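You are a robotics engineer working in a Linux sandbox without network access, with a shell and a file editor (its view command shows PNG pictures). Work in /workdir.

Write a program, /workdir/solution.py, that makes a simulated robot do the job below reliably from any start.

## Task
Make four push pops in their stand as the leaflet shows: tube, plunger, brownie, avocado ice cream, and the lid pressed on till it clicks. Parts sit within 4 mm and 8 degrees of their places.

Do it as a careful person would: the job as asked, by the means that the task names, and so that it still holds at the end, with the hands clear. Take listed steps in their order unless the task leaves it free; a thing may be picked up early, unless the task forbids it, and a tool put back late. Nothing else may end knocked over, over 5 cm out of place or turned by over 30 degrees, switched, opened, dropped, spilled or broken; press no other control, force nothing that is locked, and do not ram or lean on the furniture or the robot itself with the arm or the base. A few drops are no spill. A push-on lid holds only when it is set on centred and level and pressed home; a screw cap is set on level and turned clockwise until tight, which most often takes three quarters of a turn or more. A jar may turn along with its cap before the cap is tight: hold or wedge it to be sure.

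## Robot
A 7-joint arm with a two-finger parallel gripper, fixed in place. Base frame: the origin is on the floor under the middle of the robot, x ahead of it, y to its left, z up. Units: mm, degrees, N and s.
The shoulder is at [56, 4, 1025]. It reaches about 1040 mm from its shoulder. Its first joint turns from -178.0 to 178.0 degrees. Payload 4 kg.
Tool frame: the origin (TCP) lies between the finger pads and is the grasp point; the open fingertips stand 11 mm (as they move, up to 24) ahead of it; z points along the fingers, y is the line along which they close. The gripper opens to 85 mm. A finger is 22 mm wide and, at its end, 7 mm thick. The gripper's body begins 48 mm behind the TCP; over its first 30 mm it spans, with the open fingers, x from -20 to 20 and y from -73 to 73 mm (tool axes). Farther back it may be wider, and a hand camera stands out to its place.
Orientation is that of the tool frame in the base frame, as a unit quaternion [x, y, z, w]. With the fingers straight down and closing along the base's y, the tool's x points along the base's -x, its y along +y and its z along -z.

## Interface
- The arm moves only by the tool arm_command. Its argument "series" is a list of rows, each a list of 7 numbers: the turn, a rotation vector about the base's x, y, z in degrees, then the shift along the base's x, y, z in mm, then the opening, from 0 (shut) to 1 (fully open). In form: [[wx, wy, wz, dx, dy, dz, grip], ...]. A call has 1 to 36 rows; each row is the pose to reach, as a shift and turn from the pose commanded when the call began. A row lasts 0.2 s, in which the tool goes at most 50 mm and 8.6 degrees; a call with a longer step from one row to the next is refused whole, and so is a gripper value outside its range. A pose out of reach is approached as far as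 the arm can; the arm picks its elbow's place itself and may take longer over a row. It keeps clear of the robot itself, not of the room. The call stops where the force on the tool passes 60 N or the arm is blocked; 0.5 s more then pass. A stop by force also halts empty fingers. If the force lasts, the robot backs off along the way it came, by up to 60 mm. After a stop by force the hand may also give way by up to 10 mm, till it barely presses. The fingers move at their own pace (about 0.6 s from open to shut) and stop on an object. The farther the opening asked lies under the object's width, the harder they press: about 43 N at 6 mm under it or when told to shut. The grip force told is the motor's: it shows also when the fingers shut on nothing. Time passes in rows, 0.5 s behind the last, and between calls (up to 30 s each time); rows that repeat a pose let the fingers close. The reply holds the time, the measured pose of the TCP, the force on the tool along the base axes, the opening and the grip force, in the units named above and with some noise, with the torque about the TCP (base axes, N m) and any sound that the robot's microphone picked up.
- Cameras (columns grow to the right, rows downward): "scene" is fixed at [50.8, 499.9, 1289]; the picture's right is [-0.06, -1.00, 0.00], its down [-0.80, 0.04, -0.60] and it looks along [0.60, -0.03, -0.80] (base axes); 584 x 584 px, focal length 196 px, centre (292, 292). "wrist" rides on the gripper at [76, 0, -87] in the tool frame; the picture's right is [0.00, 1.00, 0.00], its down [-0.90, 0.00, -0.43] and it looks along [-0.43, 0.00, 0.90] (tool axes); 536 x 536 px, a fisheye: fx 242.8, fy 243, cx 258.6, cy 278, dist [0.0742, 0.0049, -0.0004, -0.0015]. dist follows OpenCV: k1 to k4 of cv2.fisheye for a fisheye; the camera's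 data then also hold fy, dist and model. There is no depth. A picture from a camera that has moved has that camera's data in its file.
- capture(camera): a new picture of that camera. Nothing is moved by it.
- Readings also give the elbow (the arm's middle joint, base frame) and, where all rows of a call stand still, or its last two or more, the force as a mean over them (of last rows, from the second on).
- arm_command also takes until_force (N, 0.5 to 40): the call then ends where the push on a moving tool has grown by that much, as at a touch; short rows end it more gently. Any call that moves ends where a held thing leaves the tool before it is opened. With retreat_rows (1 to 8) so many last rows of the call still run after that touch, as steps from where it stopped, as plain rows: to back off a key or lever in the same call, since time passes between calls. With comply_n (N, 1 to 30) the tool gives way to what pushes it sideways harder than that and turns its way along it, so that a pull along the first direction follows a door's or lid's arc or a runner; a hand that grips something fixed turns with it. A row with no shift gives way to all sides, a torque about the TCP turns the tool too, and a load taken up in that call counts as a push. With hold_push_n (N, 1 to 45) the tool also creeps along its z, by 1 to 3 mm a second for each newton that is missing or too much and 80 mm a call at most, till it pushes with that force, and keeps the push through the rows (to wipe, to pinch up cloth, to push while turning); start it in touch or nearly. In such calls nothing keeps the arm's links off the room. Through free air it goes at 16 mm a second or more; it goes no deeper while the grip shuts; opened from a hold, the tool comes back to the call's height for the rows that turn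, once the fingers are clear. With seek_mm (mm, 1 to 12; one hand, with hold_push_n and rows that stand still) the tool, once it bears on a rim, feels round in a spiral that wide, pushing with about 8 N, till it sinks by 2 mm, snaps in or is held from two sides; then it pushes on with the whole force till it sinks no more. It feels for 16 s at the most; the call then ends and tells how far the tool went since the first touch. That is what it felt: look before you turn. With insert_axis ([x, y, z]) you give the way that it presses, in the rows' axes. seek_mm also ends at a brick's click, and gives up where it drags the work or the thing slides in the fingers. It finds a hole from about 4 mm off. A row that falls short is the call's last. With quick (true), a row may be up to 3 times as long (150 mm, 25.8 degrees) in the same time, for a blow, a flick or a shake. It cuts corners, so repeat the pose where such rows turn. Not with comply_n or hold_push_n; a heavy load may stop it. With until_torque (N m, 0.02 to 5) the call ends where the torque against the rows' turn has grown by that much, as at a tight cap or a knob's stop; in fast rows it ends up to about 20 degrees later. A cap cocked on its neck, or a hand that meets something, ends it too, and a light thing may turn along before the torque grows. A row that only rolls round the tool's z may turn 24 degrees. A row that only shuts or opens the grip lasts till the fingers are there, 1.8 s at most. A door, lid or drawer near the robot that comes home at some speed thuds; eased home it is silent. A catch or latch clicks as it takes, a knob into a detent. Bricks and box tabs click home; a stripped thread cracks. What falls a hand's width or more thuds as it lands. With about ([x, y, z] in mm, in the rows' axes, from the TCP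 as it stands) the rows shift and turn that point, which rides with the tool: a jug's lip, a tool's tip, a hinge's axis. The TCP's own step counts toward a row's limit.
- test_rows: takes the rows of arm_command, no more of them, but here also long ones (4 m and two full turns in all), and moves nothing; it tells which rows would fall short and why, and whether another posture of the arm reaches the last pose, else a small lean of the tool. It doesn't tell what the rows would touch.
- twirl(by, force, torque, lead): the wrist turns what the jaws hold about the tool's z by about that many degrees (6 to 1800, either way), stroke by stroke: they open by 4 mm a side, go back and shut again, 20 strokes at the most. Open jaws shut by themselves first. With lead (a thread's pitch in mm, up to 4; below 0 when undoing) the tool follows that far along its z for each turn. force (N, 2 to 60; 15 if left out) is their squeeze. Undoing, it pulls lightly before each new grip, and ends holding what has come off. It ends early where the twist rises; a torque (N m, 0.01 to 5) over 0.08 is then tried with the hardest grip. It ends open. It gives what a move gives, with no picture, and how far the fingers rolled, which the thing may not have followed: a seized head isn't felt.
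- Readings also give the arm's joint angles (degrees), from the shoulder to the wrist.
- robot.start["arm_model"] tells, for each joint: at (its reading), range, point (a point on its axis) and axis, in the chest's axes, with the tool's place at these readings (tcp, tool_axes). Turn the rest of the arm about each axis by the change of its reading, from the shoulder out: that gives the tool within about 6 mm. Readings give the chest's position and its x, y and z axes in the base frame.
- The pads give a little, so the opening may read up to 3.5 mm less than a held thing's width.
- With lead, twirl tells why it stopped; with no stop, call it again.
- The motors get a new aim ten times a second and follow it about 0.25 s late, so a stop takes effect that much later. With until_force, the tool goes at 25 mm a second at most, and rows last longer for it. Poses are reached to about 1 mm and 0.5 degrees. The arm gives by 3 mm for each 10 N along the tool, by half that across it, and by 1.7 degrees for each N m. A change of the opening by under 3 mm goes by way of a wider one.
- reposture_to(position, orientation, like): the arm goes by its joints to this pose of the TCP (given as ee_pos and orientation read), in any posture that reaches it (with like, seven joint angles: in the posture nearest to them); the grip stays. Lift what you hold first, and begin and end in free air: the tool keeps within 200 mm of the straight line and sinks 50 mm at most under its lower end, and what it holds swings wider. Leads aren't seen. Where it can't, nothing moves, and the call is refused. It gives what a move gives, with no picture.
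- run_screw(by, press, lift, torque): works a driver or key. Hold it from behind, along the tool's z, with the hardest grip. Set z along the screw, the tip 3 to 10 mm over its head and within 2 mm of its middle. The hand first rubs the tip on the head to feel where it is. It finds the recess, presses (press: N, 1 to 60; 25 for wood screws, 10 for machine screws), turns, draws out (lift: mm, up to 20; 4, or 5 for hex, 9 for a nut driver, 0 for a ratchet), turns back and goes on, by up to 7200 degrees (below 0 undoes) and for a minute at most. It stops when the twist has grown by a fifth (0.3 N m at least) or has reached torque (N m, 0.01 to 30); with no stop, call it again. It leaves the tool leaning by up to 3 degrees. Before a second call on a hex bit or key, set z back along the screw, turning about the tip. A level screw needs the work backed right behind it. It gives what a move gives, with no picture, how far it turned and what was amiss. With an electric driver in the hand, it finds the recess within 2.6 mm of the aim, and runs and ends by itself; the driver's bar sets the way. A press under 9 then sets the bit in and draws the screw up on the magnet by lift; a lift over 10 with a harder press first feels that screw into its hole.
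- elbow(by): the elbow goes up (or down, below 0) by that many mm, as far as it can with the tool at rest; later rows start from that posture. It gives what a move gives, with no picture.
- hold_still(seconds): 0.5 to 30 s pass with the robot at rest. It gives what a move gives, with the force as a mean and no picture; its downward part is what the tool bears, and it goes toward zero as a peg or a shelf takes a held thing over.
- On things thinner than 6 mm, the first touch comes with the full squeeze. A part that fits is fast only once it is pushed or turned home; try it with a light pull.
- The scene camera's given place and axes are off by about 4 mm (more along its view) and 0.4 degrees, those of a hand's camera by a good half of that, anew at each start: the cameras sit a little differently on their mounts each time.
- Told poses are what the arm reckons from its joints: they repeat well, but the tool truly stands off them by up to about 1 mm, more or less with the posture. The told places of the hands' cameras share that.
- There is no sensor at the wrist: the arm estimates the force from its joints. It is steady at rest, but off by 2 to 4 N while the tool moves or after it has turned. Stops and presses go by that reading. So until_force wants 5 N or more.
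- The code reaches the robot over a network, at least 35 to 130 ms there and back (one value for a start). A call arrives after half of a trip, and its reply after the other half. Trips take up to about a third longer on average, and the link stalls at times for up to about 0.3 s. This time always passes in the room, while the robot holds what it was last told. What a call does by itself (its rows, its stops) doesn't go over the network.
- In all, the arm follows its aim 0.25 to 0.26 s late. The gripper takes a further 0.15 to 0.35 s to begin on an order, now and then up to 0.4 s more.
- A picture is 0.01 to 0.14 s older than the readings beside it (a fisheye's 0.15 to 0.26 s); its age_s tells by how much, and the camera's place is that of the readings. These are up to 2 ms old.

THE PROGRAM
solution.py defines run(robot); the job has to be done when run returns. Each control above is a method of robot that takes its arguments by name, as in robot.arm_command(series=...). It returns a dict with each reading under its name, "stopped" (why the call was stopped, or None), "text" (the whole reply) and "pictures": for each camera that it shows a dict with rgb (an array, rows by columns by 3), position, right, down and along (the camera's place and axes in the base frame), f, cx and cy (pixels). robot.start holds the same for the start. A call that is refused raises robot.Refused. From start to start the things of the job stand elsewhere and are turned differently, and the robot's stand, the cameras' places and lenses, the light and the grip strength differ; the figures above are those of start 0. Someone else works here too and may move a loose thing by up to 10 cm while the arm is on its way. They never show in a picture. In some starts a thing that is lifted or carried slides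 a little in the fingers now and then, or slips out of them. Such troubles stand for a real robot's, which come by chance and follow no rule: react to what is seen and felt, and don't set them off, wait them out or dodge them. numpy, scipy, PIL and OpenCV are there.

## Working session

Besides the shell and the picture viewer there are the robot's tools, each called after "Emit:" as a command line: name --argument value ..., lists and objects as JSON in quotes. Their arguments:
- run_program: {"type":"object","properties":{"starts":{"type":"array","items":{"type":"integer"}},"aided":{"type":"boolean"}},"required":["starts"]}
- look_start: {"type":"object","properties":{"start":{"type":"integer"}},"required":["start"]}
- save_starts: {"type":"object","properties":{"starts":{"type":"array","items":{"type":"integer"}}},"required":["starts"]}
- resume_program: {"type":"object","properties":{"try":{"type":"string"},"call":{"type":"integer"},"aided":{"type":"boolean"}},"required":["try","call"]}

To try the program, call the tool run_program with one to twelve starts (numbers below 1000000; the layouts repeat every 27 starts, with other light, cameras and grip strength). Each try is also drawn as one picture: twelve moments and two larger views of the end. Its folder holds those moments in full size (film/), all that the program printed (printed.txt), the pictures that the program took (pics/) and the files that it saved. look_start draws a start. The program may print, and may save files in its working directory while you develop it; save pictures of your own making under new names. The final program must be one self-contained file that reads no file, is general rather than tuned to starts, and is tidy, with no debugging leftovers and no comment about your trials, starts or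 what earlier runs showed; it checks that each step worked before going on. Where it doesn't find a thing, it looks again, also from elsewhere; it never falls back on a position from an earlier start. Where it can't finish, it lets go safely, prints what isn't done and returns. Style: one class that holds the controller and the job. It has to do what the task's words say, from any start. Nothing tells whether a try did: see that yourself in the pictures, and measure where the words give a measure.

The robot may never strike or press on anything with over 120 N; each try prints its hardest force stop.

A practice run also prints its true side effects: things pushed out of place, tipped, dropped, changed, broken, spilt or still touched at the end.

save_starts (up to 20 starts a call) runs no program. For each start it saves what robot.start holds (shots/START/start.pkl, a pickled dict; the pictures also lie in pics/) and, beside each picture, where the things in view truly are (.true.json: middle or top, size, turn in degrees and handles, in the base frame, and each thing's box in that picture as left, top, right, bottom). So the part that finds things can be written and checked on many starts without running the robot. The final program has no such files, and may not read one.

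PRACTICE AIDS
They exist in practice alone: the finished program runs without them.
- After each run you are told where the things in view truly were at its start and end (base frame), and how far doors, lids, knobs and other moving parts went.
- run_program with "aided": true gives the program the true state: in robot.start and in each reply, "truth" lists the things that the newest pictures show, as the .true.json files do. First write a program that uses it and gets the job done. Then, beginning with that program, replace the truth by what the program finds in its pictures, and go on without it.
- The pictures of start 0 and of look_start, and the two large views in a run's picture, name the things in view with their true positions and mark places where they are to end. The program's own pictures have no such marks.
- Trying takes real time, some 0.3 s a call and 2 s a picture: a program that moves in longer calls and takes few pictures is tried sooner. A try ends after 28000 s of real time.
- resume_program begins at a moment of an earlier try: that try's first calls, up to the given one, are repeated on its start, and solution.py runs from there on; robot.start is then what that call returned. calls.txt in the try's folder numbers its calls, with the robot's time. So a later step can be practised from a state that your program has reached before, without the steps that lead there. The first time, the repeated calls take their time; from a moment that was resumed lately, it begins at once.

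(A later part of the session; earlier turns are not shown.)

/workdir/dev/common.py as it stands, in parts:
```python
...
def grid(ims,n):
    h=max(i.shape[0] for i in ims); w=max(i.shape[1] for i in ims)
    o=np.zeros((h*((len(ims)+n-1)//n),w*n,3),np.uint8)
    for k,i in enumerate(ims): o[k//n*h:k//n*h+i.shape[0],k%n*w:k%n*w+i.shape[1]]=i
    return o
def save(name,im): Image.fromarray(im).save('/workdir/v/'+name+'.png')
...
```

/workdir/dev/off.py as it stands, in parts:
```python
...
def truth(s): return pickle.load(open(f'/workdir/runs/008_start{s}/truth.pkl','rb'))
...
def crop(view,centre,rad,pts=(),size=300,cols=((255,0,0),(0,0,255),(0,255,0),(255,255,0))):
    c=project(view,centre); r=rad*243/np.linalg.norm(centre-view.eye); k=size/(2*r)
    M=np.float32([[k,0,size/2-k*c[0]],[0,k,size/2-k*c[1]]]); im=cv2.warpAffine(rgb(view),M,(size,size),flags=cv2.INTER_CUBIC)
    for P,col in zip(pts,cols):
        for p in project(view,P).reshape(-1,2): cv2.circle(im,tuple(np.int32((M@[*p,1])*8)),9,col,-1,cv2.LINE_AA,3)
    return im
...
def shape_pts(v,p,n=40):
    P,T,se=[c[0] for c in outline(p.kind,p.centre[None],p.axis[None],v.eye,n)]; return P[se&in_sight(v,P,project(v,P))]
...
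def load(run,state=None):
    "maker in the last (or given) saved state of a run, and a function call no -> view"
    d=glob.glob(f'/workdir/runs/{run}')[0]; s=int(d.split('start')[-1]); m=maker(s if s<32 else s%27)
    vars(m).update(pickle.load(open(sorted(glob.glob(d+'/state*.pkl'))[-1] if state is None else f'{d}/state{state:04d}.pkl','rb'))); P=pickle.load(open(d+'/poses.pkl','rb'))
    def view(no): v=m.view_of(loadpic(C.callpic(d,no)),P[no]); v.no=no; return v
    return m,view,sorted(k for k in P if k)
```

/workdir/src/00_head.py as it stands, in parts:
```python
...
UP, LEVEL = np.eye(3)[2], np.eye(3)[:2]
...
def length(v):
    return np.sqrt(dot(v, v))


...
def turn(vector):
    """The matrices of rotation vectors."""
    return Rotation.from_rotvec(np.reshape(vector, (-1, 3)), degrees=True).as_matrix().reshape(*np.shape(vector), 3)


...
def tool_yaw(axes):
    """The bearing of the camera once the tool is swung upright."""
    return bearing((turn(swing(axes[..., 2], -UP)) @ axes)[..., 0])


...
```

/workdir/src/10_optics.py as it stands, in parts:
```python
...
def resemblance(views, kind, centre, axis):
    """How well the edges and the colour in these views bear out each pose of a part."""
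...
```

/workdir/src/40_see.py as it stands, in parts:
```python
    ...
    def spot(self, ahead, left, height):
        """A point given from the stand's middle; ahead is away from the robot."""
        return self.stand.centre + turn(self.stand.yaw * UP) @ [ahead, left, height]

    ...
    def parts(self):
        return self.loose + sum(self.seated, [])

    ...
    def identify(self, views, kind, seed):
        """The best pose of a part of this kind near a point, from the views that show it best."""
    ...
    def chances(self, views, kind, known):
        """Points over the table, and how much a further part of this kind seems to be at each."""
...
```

```bash
cd /workdir; wc runs/017_start15/log.txt; cut -c1-200 runs/017_start15/log.txt | sed -n 1,150p
```

```text
  265  2969 14741 runs/017_start15/log.txt
STOCK #39 13 missing [0, 0, 0, 0, 0] min score 0.59
PLAN #39 tube [101.4  19.1 777. ] -> 0 cost 0.0 lean -0.0 w 50+14 tilt 0 9s
  grip #51 w 50.1 [-0.6  0.   0.2]
  pick #52 True corr [-0.1 -0.3  0. ] w 50.1
  held #56  [-0.8  0.2  0.2] lean -0.6 [0.78, 0.56, 1.45] z 929.3 t[  0.6  -0.3 930. ]/0
    shift #56 [0.2 0.1 0. ]
  held #60  [ 0.7  0.1 -0.2] lean 0.6 [0.79, 0.62, 1.34] z 874.8 t[  0.   -0.2 875. ]/0
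    shift #60 [ 0.1 -0.2  0. ]
  centre [0.8 0.7 4.3] 3 [ 0.2  0.1 -0.1]
  lower #64 True [-0.5 -0.8  0.5] [-1.4, -1.6, 0.1]
    shift #71 [-0.2 -0.  -0. ]
    shift #74 [ 0.1 -0.1 -0.3]
  sit #74 tube [ 0.3 -0.3] e 0.64 c 0.82
  sit #0 mouth [ 0.6 -0.4] e 0 c 0
  seat #74 tube 0 ok t[  0.8  -0.4 855. ]/0
PLAN #74 tube [-170.3  230.6  777. ] -> 2 cost 0.0 lean -0.0 w 50+14 tilt 0 1s
  #75 REFUSED reposture_to it found no way there; nothing moved
  grip #87 w 49.7 [-0.   0.   0.1]
  pick #88 True corr [-0.2 -0.7  0.1] w 49.7
  held #92  [-0.6  0.2  0.2] lean -0.6 [0.78, 0.65, 1.6] z 930.0 t[  0.4   0.5 930. ]/0
    shift #92 [0.2 0.3 0.3]
  held #96  [-0.   0.1 -0.1] lean 0.1 [0.77, 0.61, 1.19] z 875.4 t[  0.5  -0.2 875. ]/1
    shift #96 [ 0.1 -0.2  0.1]
  centre [0.1 0.2 4.7] 1 [ 0.1  0.1 -0.2]
  lower #98 True [-0.1 -0.2  0.4] [-0.6, 1.0, 0.8]
    shift #105 [0.1 0.1 0.1]
    shift #108 [-0.1 -0.   0. ]
  sit #108 tube [0.1 0. ] e 0.65 c 0.88
  sit #0 mouth [0.6 0.1] e 0 c 0
  seat #108 tube 2 ok t[ -0.1   0.4 855. ]/0
PLAN #108 tube [-98.4 207.3 777. ] -> 1 cost 0.0 lean -0.0 w 50+14 tilt 0 1s
  grip #120 w 50.1 [-0.4  0.   0.1]
  pick #121 True corr [-0.2 -0.2 -0. ] w 50.1
  held #125  [-0.2  0.1  0.1] lean 0.0 [0.78, 0.5, 1.38] z 929.9 t[ -0.1  -0.  930. ]/0
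    shift #125 [ 0.2 -0.   0. ]
  held #129  [ 0.2 -0.  -0.1] lean -0.1 [0.77, 0.61, 1.31] z 874.8 t[  0.1   0.5 875. ]/0
    shift #129 [0.1 0.  0.1]
  centre [ 0.4 -0.1  4.2] 2 [0.  0.  0.5]
  lower #132 True [-0.1  0.1  0.4] [0.1, -0.7, 0.4]
    shift #139 [ 0.3  0.1 -0.1]
    shift #142 [ 0.2 -0.2  0. ]
  sit #142 tube [ 0.1 -0.4] e 0.64 c 0.90
  sit #0 mouth [ 0.7 -0.3] e 0 c 0
  seat #142 tube 1 ok t[  0.3   0.  855. ]/0
PLAN #142 tube [ 22.4 219.3 777. ] -> 3 cost 0.0 lean -0.0 w 50+14 tilt 0 0s
  GONE #152 tube [ 21.5 219.3 777. ] [1.0, -0.04, 0.71] z 812 
  grip #153 w 64.4 None
STOCK #169 4 missing [0, 0, 0, 0, 0] min score 0.69
    found tube [100.1 195.9 777. ] tilt 0 sc 0.69 t[ -0.5   0.8 777. ]/0
  pick #169 FAILED corr [-0.6 -0.6 -0. ] w 85.2
PLAN #169 tube [100.1 195.9 777. ] -> 3 cost 0.0 lean -5.0 w 50+14 tilt 5 0s
  grip #181 w 50.1 [0.  0.  0.1]
  pick #182 True corr [-1.   0.8  0.1] w 50.1
  held #186  [-0.7  0.2  0.1] lean -0.3 [0.78, 0.58, 1.54] z 930.0 t[ -1.1   0.8 930. ]/0
    shift #186 [-0.1  0.1  0.3]
  held #190  [-0.1 -0.   0.2] lean 0.0 [0.77, 0.64, 1.36] z 874.5 t[ -1.3   0.3 875. ]/0
    shift #190 [-0.5 -0.4  0.2]
  centre [0.6 0.3 3.8] 1 [-0.1  0.3 -0.1]
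  lower #192 True [-0.3  0.2  0.3] [3.4, 0.0, 2.2]
    shift #199 [-0.1 -0.1  0.3]
    shift #202 [ 0.1 -0.2 -0. ]
  sit #202 tube [-0.2  0.1] e 0.66 c 0.80
  sit #0 mouth [-0.4  0.4] e 0 c 0
  seat #202 tube 3 ok t[ -0.6   0.8 855. ]/0
PLAN #202 plunger [-119.6   32.8  808. ] -> 0 cost 0.0 lean 0.0 w 43+14 tilt 5 1s
  grip #214 w 42.4 [-0.   0.   0.3]
  pick #215 True corr [-0.2  0.4 -0.2] w 42.4
  held #219  [-0.2  0.3  0.3] lean -0.1 [0.75, 0.59, 0.42] z 972.6 p[  0.2   1.  941. ]/0 t[  0.9   0.2 855. ]/0
    shift #219 [ 0.3 -0.2  0.1]
  held #223  [-0.  -0.   0.1] lean 0.0 [0.75, 0.68, 0.42] z 917.8 p[  0.1   0.3 886. ]/0 t[  0.1   0.3 855. ]/0
    shift #223 [0.1 0.2 0.4]
  centre [ 0.1 -0.5  4. ] 6 [-0.1 -0.2 -0.4]
  centre [-0.  -0.  -0.2] 0 [-0.  -0.  -0.2]
  lower #230 True [-0.2  0.4  0.1] [1.0, 0.3, 1.3]
    shift #237 [ 0.1 -0.2  0. ]
    shift #240 [ 0.2 -0.3 -0.1]
  sit #240 plunger [1.2 0.1] e 0.73 c 1.07
  sit #0 mouth [ 0.7 -0.3] e 0 c 0
  seat #240 plunger 0 ok p[  0.8  -0.4 797. ]/0 t[  0.8  -0.4 855. ]/0
PLAN #240 plunger [-197.6   79.8  761.4] -> [-110.   220.   763.2] cost 1.2 lean -70.0 w 7+14 tilt 2 6s
  grip #252 w 7.2 [0.1 0.  0.3]
  pick #253 True corr [-1.5 -0.8 -0. ] w 7.2
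  #254 reposture_to ['heard: thud, thud, thud, thud', 'stopped: the held thing left the tool; the commanded pose is now the measured one'] z 1005.4 F [-7.4, 5.7, -4.2] w 0.0
  bring #254 FAILED w 0.0
  #258 REFUSED reposture_to it found no way there; nothing moved
  #268 REFUSED reposture_to it found no way there; nothing moved
STOCK #271 4 missing [0, 0, 0, 0, 0] min score 0.44
    found plunger [  77.3 -348.7  752.1] tilt 31 sc 0.44 
PLAN #271 plunger [-98.6 -45.  761.6] -> [-110.   220.   763.2] cost 1.8 lean 122.6 w 9+14 tilt 17 7s
  grip #283 w 10.0 [0.7 0.  0.1]
  pick #284 True corr [-0.1 -0.7  0.1] w 10.0
  held #288  [-0.6 -0.5  0.1] lean -32.6 [0.69, 0.58, 0.35] z 835.7 p[ -1.7   0.7 828. ]/76
  held #292  [-0.6  1.3  1.3] lean 0.0 [0.79, 0.55, 0.38] z 782.3 p[  0.1  -0.2 775. ]/76
  centre [-1.2 -0.6  3.6] 3 [0.3 0.1 0.6]
  lower #296 True [ 2.  -0.3  1. ] [-0.9, 1.6, -0.2]
  #301 REFUSED reposture_to it found no way there; nothing moved
  #311 REFUSED reposture_to it found no way there; nothing moved
STOCK #314 4 missing [0, 0, 0, 0, 0] min score 0.64
    found plunger [-110.4  216.5  761.7] tilt 74 sc 0.64 p[ 29.2  -8.6 752. ]/74
PLAN #314 plunger [-110.4  216.5  761.7] -> 1 cost 1.2 lean -20.0 w 43+14 tilt 54 1s
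  #315 REFUSED reposture_to it found no way there; nothing moved
  grip #327 w 41.6 [-0.2  0.  -0.2]
  pick #328 True corr [-0.2 -0.7 -0.1] w 41.6
  held #332 SLID [2.1 0.4 0.5] lean 0.0 [0.77, 0.58, 0.55] z 972.1 p[  3.4  -0.6 938. ]/2 t[  0.6  -0.5 855. ]/0
    shift #332 [-0.1 -0.1  0.1]
  held #336  [-0.3 -0.1  0.6] lean 0.1 [0.77, 0.53, 0.66] z 916.8 p[  2.9  -0.4 883. ]/2 t[ -1.4  -0.2 855. ]/0
    shift #336 [-0.2  0.2  0.1]
  centre [0.5 0.7 3.9] 1 [ 0.2 -0.1  0.2]
  centre [ 0.2 -0.4 -0.1] 2 [ 0.  -0.1 -0.6]
  lower #340 True [-0.4 -0.1 -0.5] [-0.8, 1.0, -0.8]
    shift #347 [ 0.3 -0.1  0.1]
    shift #350 [ 0.3 -0.3 -0. ]
  sit #350 plunger [ 0.7 -0.7] e 0.73 c 1.07
  sit #0 mouth [-0.1 -0.2] e 0 c 0
  seat #350 plunger 1 ok p[  1.   -0.7 797. ]/0 t[ -1.1   0.1 855. ]/0
PLAN #350 plunger [-208.2   25.1  761.5] -> [-110.   220.   763.2] cost 1.5 lean 70.0 w 7+14 tilt 8 7s
  grip #362 w 7.2 [-0.2  0.   0.1]
  pick #363 True corr [ 0.5  0.3 -0. ] w 7.2
  held #367  [-0.7  0.3 -0.2] lean 0.1 [0.45, 0.82, 1.05] z 838.5 p[ -0.   -0.4 830. ]/75
  held #371  [-0.   0.   0.2] lean 0.0 [0.46, 0.83, 1.05] z 782.5 p[ -0.2  -0.4 775. ]/75
  centre [-0.4 -0.3  3.8] 2 [ 0.  -0.2  0.2]
  lower #374 True [-0.4 -0.   0.5] [0.3, 0.1, 0.4]
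  #379 REFUSED reposture_to it found no way there; nothing moved
  #389 REFUSED reposture_to it found no way there; nothing moved
STOCK #392 4 missing [0, 0, 0, 0, 0] min score 0.64
    found plunger [-108.8  221.   761.7] tilt 74 sc 0.64 p[ 28.5  -8.2 752. ]/74
PLAN #392 plunger [-108.8  221.   761.7] -> 2 cost 1.2 lean -20.0 w 43+14 tilt 54 1s
  #393 REFUSED reposture_to it found no way there; nothing moved
  grip #405 w 42.0 [-0.1  0.  -0.1]
  pick #406 True corr [-0.5 -1.  -0.1] w 42.0
  #407 reposture_to ['heard: thud', 'stopped: the held thing left the tool; the commanded pose is now the measured one'] z 998.6 F [5.7, -3.2, 2.6] w 31.2
  bring #407 FAILED w 31.2
STOCK #422 4 missing [0, 0, 0, 0, 0] min score 0.61
    found plunger [-81.2 257.8 761.7] tilt 73 sc 0.61 p[ 16.3 -24.9 753. ]/74
PLAN #422 plunger [-81.2 257.8 761.7] -> 3 cost 1.8 lean -15.0 w 43+14 tilt 58 1s
  grip #434 w 42.0 [-0.2  0.  -0.1]
  pick #435 True corr [-0.7 -0.6 -0.1] w 42.0
  held #439  [-0.2  0.4  0.4] lean -0.3 [0.75, 0.62, 0.48] z 973.5 p[ -0.7  -0.  942. ]/1 t[  0.   -0.7 855. ]/0
    shift #439 [-0.1  0.3  0.1]
  held #443  [-0.1  0.   0.1] lean -0.3 [0.76, 0.65, 0.46] z 917.8 p[ -0.8  -0.6 886. ]/0 t[ -0.1   0.1 855. ]/0
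    shift #443 [-0.3 -0.2  0.2]
  centre [0.3 0.4 3.7] 3 [-0.2  0.1  0.7]
  centre [ 0.2 -0.2 -0.2] 1 [ 0.1 -0.1  0.1]
  lower #448 True [-0.2 -0.7  0.2] [-0.9, -1.0, 1.4]
    shift #455 [0.1 0.2 0.3]
    shift #458 [ 0.1  0.2 -0.2]
  sit #458 plunger [-0.4  0.7] e 0.71 c 1.07
  sit #0 mouth [-0.4  0.3] e 0 c 0
  seat #458 plunger 3 ok p[ -0.6   0.8 797. ]/0 t[ -0.6   0.8 855. ]/0
PLAN #458 NONE 6s
```

```bash
cd /workdir; cut -c1-200 runs/017_start15/log.txt | sed -n 150,265p | grep -vE "shift|centre|held|sit #|grip #|lower"; cat dev/common.py | head -60; sed -n 250,257p runs/017_start15/calls.txt | cut -c1-300
```

```text
PLAN #458 NONE 6s
STOCK #494 12 missing [0, 1, 0, 0, 0] min score 0.3
    found plunger [-177.1 -333.4  743.2] tilt 4 sc 0.30 
  seat #506 plunger 0 STUCK [  1.7  -5.3 860.1] tilt 10 sc 0.45 p[  0.8  -0.4 797. ]/0 t[  0.8  -0.4 855. ]/0
PLAN #506 NONE 14s
  #534 REFUSED reposture_to it found no way there; nothing moved
STOCK #543 12 missing [0, 0, 0, 0, 0] min score 0.66
PLAN #543 NONE 6s
STOCK #579 12 missing [0, 0, 0, 0, 0] min score 0.64
PLAN #579 brownie [ -60.7 -233.7  755. ] -> 1 cost 0.0 lean -0.0 w 41+14 tilt 0 1s
  pick #592 True corr [-0.  -0.1  0. ] w 41.2
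  seat #615 brownie 1 ok p[  1.   -0.7 797. ]/0 t[ -1.1   0.1 855. ]/0 b[ -0.4  -0.7 844. ]/0
PLAN #615 brownie [ 201.8 -322.   751. ] -> 3 cost 0.0 lean 5.0 w 41+14 tilt 5 1s
  pick #628 True corr [ 0.2 -0.5  0.1] w 41.6
  seat #649 brownie 3 ok p[ -0.6   0.8 797. ]/0 t[ -0.6   0.8 855. ]/0 b[ -0.6   0.8 844. ]/0
PLAN #649 NONE 0s
STOCK #685 12 missing [0, 0, 0, 0, 0] min score 0.66
PLAN #685 NONE 1s
STOCK #721 12 missing [0, 0, 0, 0, 0] min score 0.65
PLAN #721 NONE 1s
STOCK #757 12 missing [0, 0, 0, 0, 0] min score 0.66
PLAN #757 ice cream [-152.1 -297.2  759. ] -> 1 cost 0.0 lean -0.0 w 41+14 tilt 0 1s
  pick #770 True corr [ 0.1 -0.  -0. ] w 41.2
  seat #800 ice cream 1 ok p[  1.   -0.7 797. ]/0 t[ -1.1   0.1 855. ]/0 b[ -0.4  -0.7 844. ]/0 a[ -0.4  -0.7 870. ]/0
PLAN #800 ice cream [  21.6 -313.7  759. ] -> 3 cost 0.0 lean -0.0 w 41+14 tilt 0 1s
  pick #813 True corr [-0.   0.1  0.1] w 42.0
  seat #834 ice cream 3 ok p[ -0.6   0.8 797. ]/0 t[ -0.6   0.8 855. ]/0 b[ -0.6   0.8 844. ]/0
PLAN #834 lid [-145.5  318.4  745.5] -> 3 cost 0.0 lean -0.0 w 57+14 tilt 0 2s
  pick #847 True corr [ 0.4 -1.4 -0.2] w 56.0
  bring #856 REPLANNED w 55.6
  #862 arm_command ['heard: snap'] z 896.9 F [-0.9, -4.7, 11.3] w 55.6
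  seat #872 lid 3 ok p[  0.8   0.8 797. ]/0 t[  0.1   0.1 855. ]/0 b[  0.8   0.8 844. ]/0
PLAN #872 lid [-55.  317.3 745.5] -> 1 cost 0.0 lean -0.0 w 57+14 tilt 0 1s
  pick #885 True corr [-0.6 -0.8 -0.3] w 55.6
  #898 arm_command ['heard: snap'] z 903.3 F [-1.2, -2.5, 10.3] w 55.6
  seat #908 lid 1 ok p[  1.   -0.7 797. ]/0 t[  0.3   0.  855. ]/0 b[  0.3   0.  844. ]/0 a[  0.3   0.  870. ]/0
END [2, 5, 1, 5] calls 908 t 1390.0 real 1982 MB 349
import pickle,json,numpy as np,cv2
from PIL import Image
def project(p,P):
    P=np.asarray(P,float)
    R=np.array([p['right'],p['down'],p['along']],float)
    q=(P-np.asarray(p['position'],float))@R.T
    if p.get('model')=='fisheye':
        r=np.hypot(q[...,0],q[...,1])+1e-9
        th=np.arctan2(r,q[...,2]); k=p['dist']; t2=th*th
        d=th*(1+t2*(k[0]+t2*(k[1]+t2*(k[2]+t2*k[3]))))
        return np.stack([p['cx']+p['f']*d*q[...,0]/r,p['cy']+p['fy']*d*q[...,1]/r],-1)
    z=np.maximum(q[...,2],1e-3)
    return np.stack([p['cx']+p['f']*q[...,0]/z,p['cy']+p['f']*q[...,1]/z],-1)
def truth(s):
    T=json.load(open(f'/workdir/shots/{s}/pics/000_scene.true.json'))['things']
    for t in json.load(open(f'/workdir/shots/{s}/pics/000_wrist.true.json'))['things']:
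        if not any(t['centre']==u['centre'] for u in T): T.append(t)
    return T
def start(s): return pickle.load(open(f'/workdir/shots/{s}/start.pkl','rb'))
def standframe(T):
    st=[t for t in T if 'stand' in t['name']][0]
    c=np.array(st['centre'][:2]); a=np.radians(st['yaw']+90)
    u=np.array([np.cos(a),np.sin(a)])
    if u@c<0:u=-u
    return c,u,np.array([-u[1],u[0]])
def loadpic(path):
    path=path[:-4] if path.endswith('.png') else path
    p=json.load(open(path+'.json')); p['rgb']=np.array(Image.open(path+'.png').convert('RGB')); return p
def grid(ims,n):
    h=max(i.shape[0] for i in ims); w=max(i.shape[1] for i in ims)
    o=np.zeros((h*((len(ims)+n-1)//n),w*n,3),np.uint8)
    for k,i in enumerate(ims): o[k//n*h:k//n*h+i.shape[0],k%n*w:k%n*w+i.shape[1]]=i
    return o
def save(name,im): Image.fromarray(im).save('/workdir/v/'+name+'.png')
import glob,os
def callpic(d,no):
    "picture file of the capture with this call number"
    caps=[int(l.split()[0]) for l in open(d+'/calls.txt') if l.strip().endswith('capture')]
    fs=sorted((f for f in glob.glob(d+'/pics/*.png') if not os.path.basename(f).startswith('000')),key=lambda f:int(os.path.basename(f).split('_')[0]))
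    return fs[len(fs)-len(caps)+caps.index(no)]
250 360.4 s arm_command
251 361.6 s arm_command
252 363.8 s arm_command
253 374.5 s reposture_to
254 375.3 s arm_command
255 376.2 s arm_command
256 377.9 s arm_command
257 380.8 s arm_command
```

```bash
cd /workdir/dev; export OMP_NUM_THREADS=1; cat > t40.py <<'E'
from off import *
m,view,nos=load('017_start15',240)
P=pickle.load(open('/workdir/runs/017_start15/poses.pkl','rb')); T=pickle.load(open('/workdir/runs/017_start15/truth.pkl','rb'))
uv=lambda p:((p-m.stand.centre)@turn(m.stand.yaw*UP)).round(0)
print('shoulder',uv(m.shoulder),'stand',m.stand)
for n in nos:
    if 240<=n<=275: print(n,uv(P[n][0]),round(float(tool_yaw(P[n][1])-m.stand.yaw)),[(uv(np.array(t['centre'])).tolist()) for t in T[n] or [] if 'plunger' in t['name']])
E
python t40.py; ls /workdir/runs/017_start15 /workdir/runs/017_start15/film; awk '{print $1,$2-p,$4; p=$2}' /workdir/runs/017_start15/calls.txt | grep repost | awk '{printf "%s:%.1f ", $1,$2}' | head -c 1500
```

```text
shoulder [-489. -173. 1025.] stand namespace(centre=array([269.09, 474.78,   0.  ]), yaw=np.float64(46.77491307145644))
240 [-109. -127.  965.] 7 [[-88.0, -73.0, 752.0], [-207.0, -5.0, 753.0], [1.0, -114.0, 797.0], [-227.0, 82.0, 749.0]]
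243 [-225.   82. 1005.] -184 [[-88.0, -73.0, 752.0], [-207.0, -5.0, 753.0], [1.0, -114.0, 797.0], [-227.0, 82.0, 749.0]]
246 [-222.   82.  845.] -185 [[-88.0, -73.0, 752.0], [-207.0, -5.0, 753.0], [1.0, -114.0, 797.0], [-227.0, 82.0, 749.0]]
250 [-223.   82.  770.] -184 [[-88.0, -73.0, 752.0], [-207.0, -5.0, 753.0], [1.0, -114.0, 797.0], [-227.0, 82.0, 749.0]]
261 [-203.  110. 1004.] 45 [[-88.0, -73.0, 752.0], [-207.0, -5.0, 753.0], [1.0, -114.0, 797.0], [-1289.0, 90.0, 36.0]]
264 [ -40.  116. 1005.] 45 [[-88.0, -73.0, 752.0], [-207.0, -5.0, 753.0], [1.0, -114.0, 797.0], [-1289.0, 90.0, 36.0]]
267 [ -68.  244. 1005.] 45 [[-88.0, -73.0, 752.0], [-207.0, -5.0, 753.0], [1.0, -114.0, 797.0], [-1289.0, 90.0, 36.0]]
271 [-195.  273. 1005.] 45 [[-88.0, -73.0, 752.0], [-207.0, -5.0, 753.0], [1.0, -114.0, 797.0], [-1289.0, 90.0, 36.0]]
274 [ -97.  -82. 1005.] -149 [[-88.0, -73.0, 752.0], [-207.0, -5.0, 753.0], [1.0, -114.0, 797.0], [-1289.0, 90.0, 36.0]]
/workdir/runs/017_start15:
calls.txt
ev.pkl
film
film.png
log.txt
pics
poses.pkl
printed.txt
solution.py
state0039.pkl
state0074.pkl
state0108.pkl
state0142.pkl
state0169.pkl
state0202.pkl
state0240.pkl
state0271.pkl
state0314.pkl
state0350.pkl
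state0392.pkl
state0422.pkl
state0458.pkl
state0506.pkl
state0543.pkl
state0579.pkl
state0615.pkl
state0649.pkl
state0685.pkl
state0721.pkl
state0757.pkl
state0800.pkl
state0834.pkl
state0872.pkl
truth.pkl

/workdir/runs/017_start15/film:
00_0s.png
01_41s.png
02_97s.png
03_152s.png
04_211s.png
05_313s.png
06_456s.png
07_629s.png
08_842s.png
09_1042s.png
10_1216s.png
11_1390s.png
1:6.5 4:6.7 7:3.2 10:3.6 13:2.6 16:1.7 19:4.2 22:3.9 25:2.7 28:1.9 31:2.4 34:2.5 37:2.4 40:24.4 53:2.3 69:1.2 72:1.6 88:2.3 102:2.0 105:1.6 108:4.2 121:2.1 136:3.9 139:1.5 142:4.3 157:2.8 160:2.5 163:1.5 166:1.4 169:9.6 182:2.6 196:6.3 199:1.7 202:9.2 215:8.4 234:1.3 237:1.5 240:13.5 253:10.7 260:2.0 263:1.8 269:17.3 282:3.1 301:2.6 304:2.3 323:13.2 339:8.9 342:1.6 345:10.2 358:4.1 376:2.0 379:1.7 398:8.5 402:4.7 405:2.1 408:1.5 411:1.5 414:7.0 427:13.9 444:8.1 447:1.7 450:10.6 453:3.3 456:3.5 459:2.7 462:1.9 465:4.2 468:3.9 471:2.7 474:1.9 477:2.5 480:2.6 483:2.4 486:16.3 489:1.6 492:1.5 495:1.8 498:19.5 501:3.2 504:3.6 507:2.4 510:1.7 513:4.2 516:3.9 519:2.5 522:1.9 528:2.6 531:2.4 534:22.8 537:3.2 540:3.6 543:2.6 546:1.9 549:4.2 552:3.9 555:2.7 558:2.0 561:2.1 564:2.6 567:2.3 570:17.1 583:6.2 600:1.6 603:1.6 606:4.6 619:2.9 634:2.4 637:1.7 640:4.8 643:3.2 646:3.6 649:2.5 652:1.9 655:4.2 658:3.9 661:2.4 664:1.6 667:3.8 670:2.6 673:2.4 676:16.2 679:3.4 682:3.5 685:2.6 688:1.7 691:4.2 694:4.0 697:2.8 700:1.6 703:2.1 706:2.6 709:2.4 712:16.1 715:3.2 718:3.6 721:2.5 724:1.7 727:4.2 730:3.9 733:2.7 736:1.6 739:2.4 742:2.5 745:2.4 748:14.1 761:2.6 785:1.8 788:1.6 791:5.6 804:6.3 819:2.4 822:1.7 825:4.6 838:2.7 843:1.2 857:1.4 860:1.6 863:6.6 876:7.0 893:2.6 896:1.6 
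```

```bash
cd /workdir; cut -c1-220 runs/017_start18/log.txt | grep -vE "shift|centre|sit #" | awk '/PLAN #1[6-9]|PLAN #2/{f=1} f' | head -70
```

```text
PLAN #176 plunger [-195.7  -88.9  796.3] -> 0 cost 0.4 lean -15.0 w 43+14 tilt 21 1s
  grip #188 w 42.1 [-0.4  0.  -0.1]
  pick #189 True corr [ 0.1  0.1 -0. ] w 42.1
  held #193  [ 0.2  0.1 -0.1] lean 0.0 [0.74, 0.61, 0.61] z 973.3 t[ -1.1   1.1 855. ]/0 p[ -0.1   0.1 941. ]/1
  held #197  [-0.1  0.3  0.1] lean 0.1 [0.74, 0.59, 0.58] z 918.5 t[  0.2   0.2 855. ]/0 p[  0.2   0.2 887. ]/0
  lower #201 True [-0.1 -0.4  0.4] [1.1, 0.4, -2.6]
  seat #211 plunger 0 ok t[  0.3   0.2 855. ]/0 p[  0.3   0.2 797. ]/0
PLAN #211 plunger [-112.   124.7  761.5] -> 1 cost 3.0 lean 55.0 w 43+14 tilt 23 1s
  grip #223 w 42.5 [0.2 0.  0.6]
  pick #224 True corr [ 0.5 -0.  -0.2] w 42.5
  held #228  [0.6 0.3 0.7] lean 0.1 [0.81, 0.68, 1.1] z 972.9 p[ -0.2   1.4 941. ]/1 t[ -1.1   0.3 855. ]/0
  held #232  [-0.1  0.1  0.1] lean -0.1 [0.81, 0.76, 1.1] z 918.2 p[ -0.5   0.6 886. ]/1 t[  0.5   0.6 855. ]/0
  lower #236 True [0.2 0.1 0.2] [0.5, -0.3, -1.3]
  seat #246 plunger 1 ok p[ -0.6   0.2 797. ]/0 t[  0.4   1.2 855. ]/0
PLAN #246 plunger [-101.5   19.7  761.7] -> [ -70.  -280.   763.3] cost 1.4 lean 75.0 w 7+14 tilt 2 6s
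  grip #258 w 7.2 [-0.2  0.   0.2]
  pick #259 True corr [ 0.5  0.3 -0.1] w 7.2
  held #263  [-0.1  0.4 -0. ] lean 0.1 [0.5, 0.74, 0.97] z 837.8 p[ -0.8   0.1 830. ]/76
  held #267  [-0.1 -0.   0.4] lean 0.3 [0.5, 0.79, 0.98] z 782.7 p[ -0.5  -0.3 776. ]/76
  lower #270 True [ 0.2 -0.3  1.9] [-0.6, 0.7, 1.9]
STOCK #286 4 missing [0, 1, 0, 0, 0] min score 1
STOCK #322 12 missing [0, 1, 0, 0, 0] min score 0.57
  seat #334 plunger 0 ABSENT t[  0.3   0.2 855. ]/0 p[  0.3   0.2 797. ]/0
  seat #346 plunger 1 ABSENT p[ -0.6   0.2 797. ]/0 t[  0.4   1.2 855. ]/0
  seat #358 plunger 2 ABSENT t[ -0.4  -0.8 855. ]/0
  seat #370 plunger 3 ABSENT t[ -0.3  -0.8 855. ]/0
PLAN #370 plunger [-251.5   10.2  761.8] -> [ -70.  -280.   763.3] cost 1.8 lean -105.0 w 7+14 tilt 29 5s
  grip #382 w 7.2 [-0.1  0.  -0.1]
  pick #383 True corr [-0.6 -0.5 -0.1] w 7.2
  held #387  [-0.6  0.2 -1.5] lean 0.0 [0.13, 0.52, 0.73] z 840.2 p[ -2.6   0.6 828. ]/72 p[  0.4   0.6 756. ]/74
  #389 arm_command ["stopped in row 5: the force on the tool changed by as much as was asked; the commanded pose now lies on the row's line, as far along as the tool got"] z 802.0 F [0.0, 0.2, 1.1] w 7.2
  lower #389 FAILED [-0.1 -0.8 31.8] [0.0, 0.2, 1.1]
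STOCK #410 4 missing [0, 1, 0, 0, 0] min score 0.33
    found plunger [ 72.  257.2 761.7] tilt 73 sc 0.63 p[  0.5  30.8 753. ]/74
    found plunger [ 72.3 431.1 760.8] tilt 61 sc 0.33 
STOCK #446 12 missing [0, 1, 0, 0, 0] min score 0.33
    found plunger [187.7 524.7 760.1] tilt 124 sc 0.33 
  seat #458 plunger 0 STUCK [ -0.2   3.2 856.8] tilt 18 sc 0.46 t[  0.3   0.2 855. ]/0 p[  0.3   0.2 797. ]/0
PLAN #458 plunger [ 72.2 257.6 761.8] -> 2 cost 2.6 lean -55.0 w 43+14 tilt 20 1s
  grip #470 w 41.8 [-0.3  0.   0.2]
  pick #471 True corr [-0.1  0.1 -0. ] w 41.8
  held #475 SLID [-0.5  0.4  7.4] lean -1.3 [0.86, 0.69, 0.02] z 969.6 p[ -0.   -0.9 940. ]/5 t[ -3.9  -5.  855. ]/0
  held #480  [-0.2 -0.1  0.3] lean 0.0 [0.86, 0.7, 0.01] z 969.2 p[ -0.   -0.9 940. ]/7 t[ -1.   -0.9 855. ]/0
  bring #480 REPLANNED w 41.8
  held #484  [-0.1  0.1  0.1] lean -0.1 [0.86, 0.66, 0.05] z 915.0 p[  0.   -1.4 886. ]/7 t[  0.   -1.4 855. ]/0
  lower #495 True [-0.  -0.1  0.5] [-0.2, 0.2, 0.1]
  seat #505 plunger 2 ok p[  0.6   0.2 797. ]/0 t[  0.6   0.2 855. ]/0
PLAN #505 NONE 12s
STOCK #541 12 missing [0, 0, 0, 0, 0] min score 0.7
PLAN #541 NONE 5s
STOCK #577 12 missing [0, 0, 0, 0, 0] min score 0.68
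PLAN #577 NONE 6s
STOCK #613 12 missing [0, 0, 0, 0, 0] min score 0.66
PLAN #613 brownie [ 146.  -322.1  751. ] -> 1 cost 0.0 lean -0.0 w 41+14 tilt 0 1s
  grip #625 w 42.1 [0.2 0.  0.1]
  pick #626 True corr [ 0.3 -0.1  0.1] w 42.1
  held #630  [0.  0.3 0. ] lean 0.1 [0.68, 0.78, 0.93] z 971.8 p[ -1.   -0.8 797. ]/0 t[ -0.    0.2 855. ]/0 b[ -0.    0.2 972. ]/0
  held #634  [-0.  0.  0.] lean 0.0 [0.68, 0.8, 0.89] z 916.5 p[ -1.3  -0.1 797. ]/0 t[ -0.4   0.9 855. ]/0 b[ -0.3  -0.1 917. ]/0
  lower #637 True [ 0.1 -0.2 -0.1] [-0.6, -1.0, -1.3]
  seat #647 brownie 1 ok p[ -0.6   0.2 797. ]/0 t[  0.4   1.2 855. ]/0 b[  0.4   1.2 844. ]/0
PLAN #647 brownie [-239.9 -214.8  751. ] -> 2 cost 0.0 lean -0.0 w 41+14 tilt 0 1s
  grip #659 w 41.0 [ 0.4  0.  -0.2]
  pick #660 True corr [ 0.7 -0.2  0.2] w 41.0
  held #664  [-0.1  0.4  0.1] lean 0.0 [0.62, 0.83, 0.85] z 971.7 p[ -0.3   0.3 797. ]/0 t[ -0.3   0.3 855. ]/0 b[ -0.3   0.3 971. ]/0
  held #668  [-0.1 -0.   0.1] lean 0.0 [0.62, 0.81, 0.89] z 917.0 p[ -0.3   0.1 797. ]/0 t[ -0.3   0.1 855. ]/0 b[ -0.3   0.1 917. ]/0
  lower #675 True [ 0.3  0.1 -0.1] [-1.4, 0.2, -2.7]
  seat #685 brownie 2 ok p[ -1.5   1.2 797. ]/0 t[ -0.4   0.2 855. ]/0 b[ -2.5   1.1 844. ]/0
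PLAN #685 NONE 1s
STOCK #721 12 missing [0, 0, 0, 0, 0] min score 0.66
PLAN #721 NONE 1s
```

```bash
cd /workdir/dev; export OMP_NUM_THREADS=1; cat > t41.py <<'E'
from off import *
m,view,nos=load('017_start18',370)
T=pickle.load(open('/workdir/runs/017_start18/truth.pkl','rb'))
uv=lambda p:((p-m.stand.centre)@turn(m.stand.yaw*UP)).round(0)
V=[view(n) for n in nos if 272<=n<=286]
c=m.spot(-70,-280,763)
print([ (uv(np.array(t['centre'])),t['tilt']) for t in T[286] if 'plunger' in t['name']], uv(m.tray.centre))
p=m.identify(V,'plunger',c); print(uv(p.centre),p.axis,p.score, resemblance(V,'plunger',p.centre[None],p.axis[None]).ravel())
pts,ch=m.chances(V,'plunger',m.parts()); i=np.argsort(-ch.ravel())[:2000:200]; print([(uv(pts.reshape(-1,3)[k]).tolist(),round(float(ch.ravel()[k]),2)) for k in i])
print('at true',ch[length(pts-c)<20].max())
save('a',grid([crop(v,c,90,[]) for v in V]+[crop(v,c,90,[shape_pts(v,p)]) for v in V],4))
E
python t41.py
```

```text
[(array([-245.,  -19.,  752.]), 74), (array([ -1., -38., 797.]), 0), (array([ -39., -279.,  756.]), 74), (array([   0., -114.,  797.]), 0)] [ -53. -281.  740.]
[ -69. -280.  766.] [-0.96  0.03  0.28] 0.31608780615621757 [0.56 1.13 1.12]
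[([-208.0, -232.0, 743.0], 0.5), ([16.0, -220.0, 743.0], 0.19), ([64.0, -252.0, 760.0], 0.17), ([-4.0, -228.0, 743.0], 0.16), ([68.0, -276.0, 743.0], 0.15), ([-104.0, -432.0, 814.0], 0.14), ([72.0, -352.0, 760.0], 0.13), ([-188.0, -228.0, 778.0], 0.12), ([-200.0, -264.0, 760.0], 0.12), ([-236.0, -420.0, 795.0], 0.11)]
at true 0.1119692251086235
```

View /workdir/v/a.png

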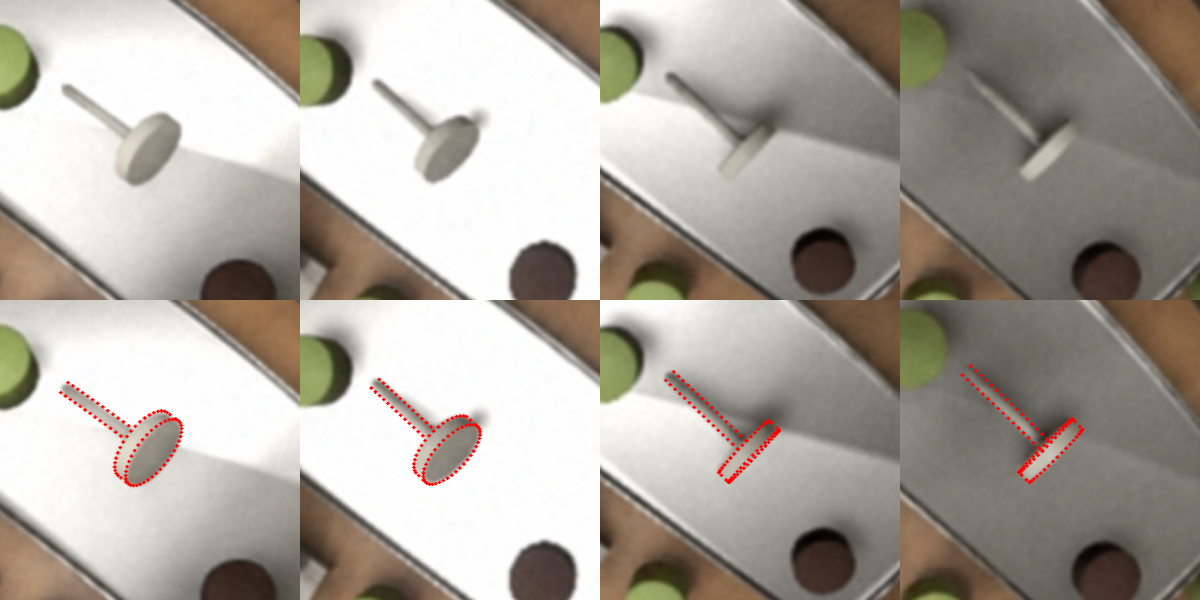

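```bash
cd /workdir; cat dev/sub.py; cat dev/t37.py; grep -h "left the" runs/01[4-7]*/log.txt | cut -c1-220; grep -l "left the" runs/01[4-7]*/log.txt; df -h /workdir | tail -1; du -sh runs
```

```text
def sub(f,a,b):
    s=open(f).read(); assert s.count(a)==1,(f,a[:60],s.count(a)); open(f,'w').write(s.replace(a,b))
def rep(f,start,end,new):
    s=open(f).read(); a=s.index(start); b=s.index(end,a+1) if end else len(s); open(f,'w').write(s[:a]+new+s[b:])
# first stock of earlier runs against the truth
from off import *
NM={'tube':'tube','plunger':'plunger','brownie':'brownie','ice cream':'avocado','lid':'lid'}
for run in sys.argv[1:]:
    d='/workdir/runs/'+run; st=int(sorted(glob.glob(d+'/state*.pkl'))[0][-8:-4])
    m,view,nos=load(run,st); V=[view(n) for n in nos if n<=st]; old=m.loose; m.loose=[]; F=[]; idf=m.identify
    def spy(V,k,s): p=idf(V,k,s); F.append(p); return p
    m.identify=spy; m.take_stock(V)
    new=[(p.kind,round(p.score,2)) for p in m.loose if min(length(p.centre-q.centre) for q in old if q.kind==p.kind)>2]
    print(run,'min',[round(float(min(p.score for p in m.loose if p.kind==k)),2) for k in SEATS],'n',len(m.loose),len(F),'false',round(max([0]+[p.score for p in F if apart(p,m.loose)]),2),new)
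  #320 arm_command ['heard: thud', 'stopped in row 10: the held thing left the tool; the commanded pose is now the measured one'] z 984.2 F [2.3, -1.0, 3.5] w 30.7
  #743 arm_command ['stopped in row 7: the held thing left the tool; the commanded pose is now the measured one'] z 978.4 F [0.4, 0.4, 1.1] w 44.8
  #308 reposture_to ['heard: thud', 'stopped: the held thing left the tool; the commanded pose is now the measured one'] z 1094.6 F [2.4, 2.0, 0.8] w 0.0
  #254 reposture_to ['heard: thud, thud, thud, thud', 'stopped: the held thing left the tool; the commanded pose is now the measured one'] z 1005.4 F [-7.4, 5.7, -4.2] w 0.0
  #407 reposture_to ['heard: thud', 'stopped: the held thing left the tool; the commanded pose is now the measured one'] z 998.6 F [5.7, -3.2, 2.6] w 31.2
runs/014_start10/log.txt
runs/014_start3/log.txt
runs/017_start13/log.txt
runs/017_start15/log.txt
/dev/vda        252G  5.5G   76G   7% /
2.3G	runs
```

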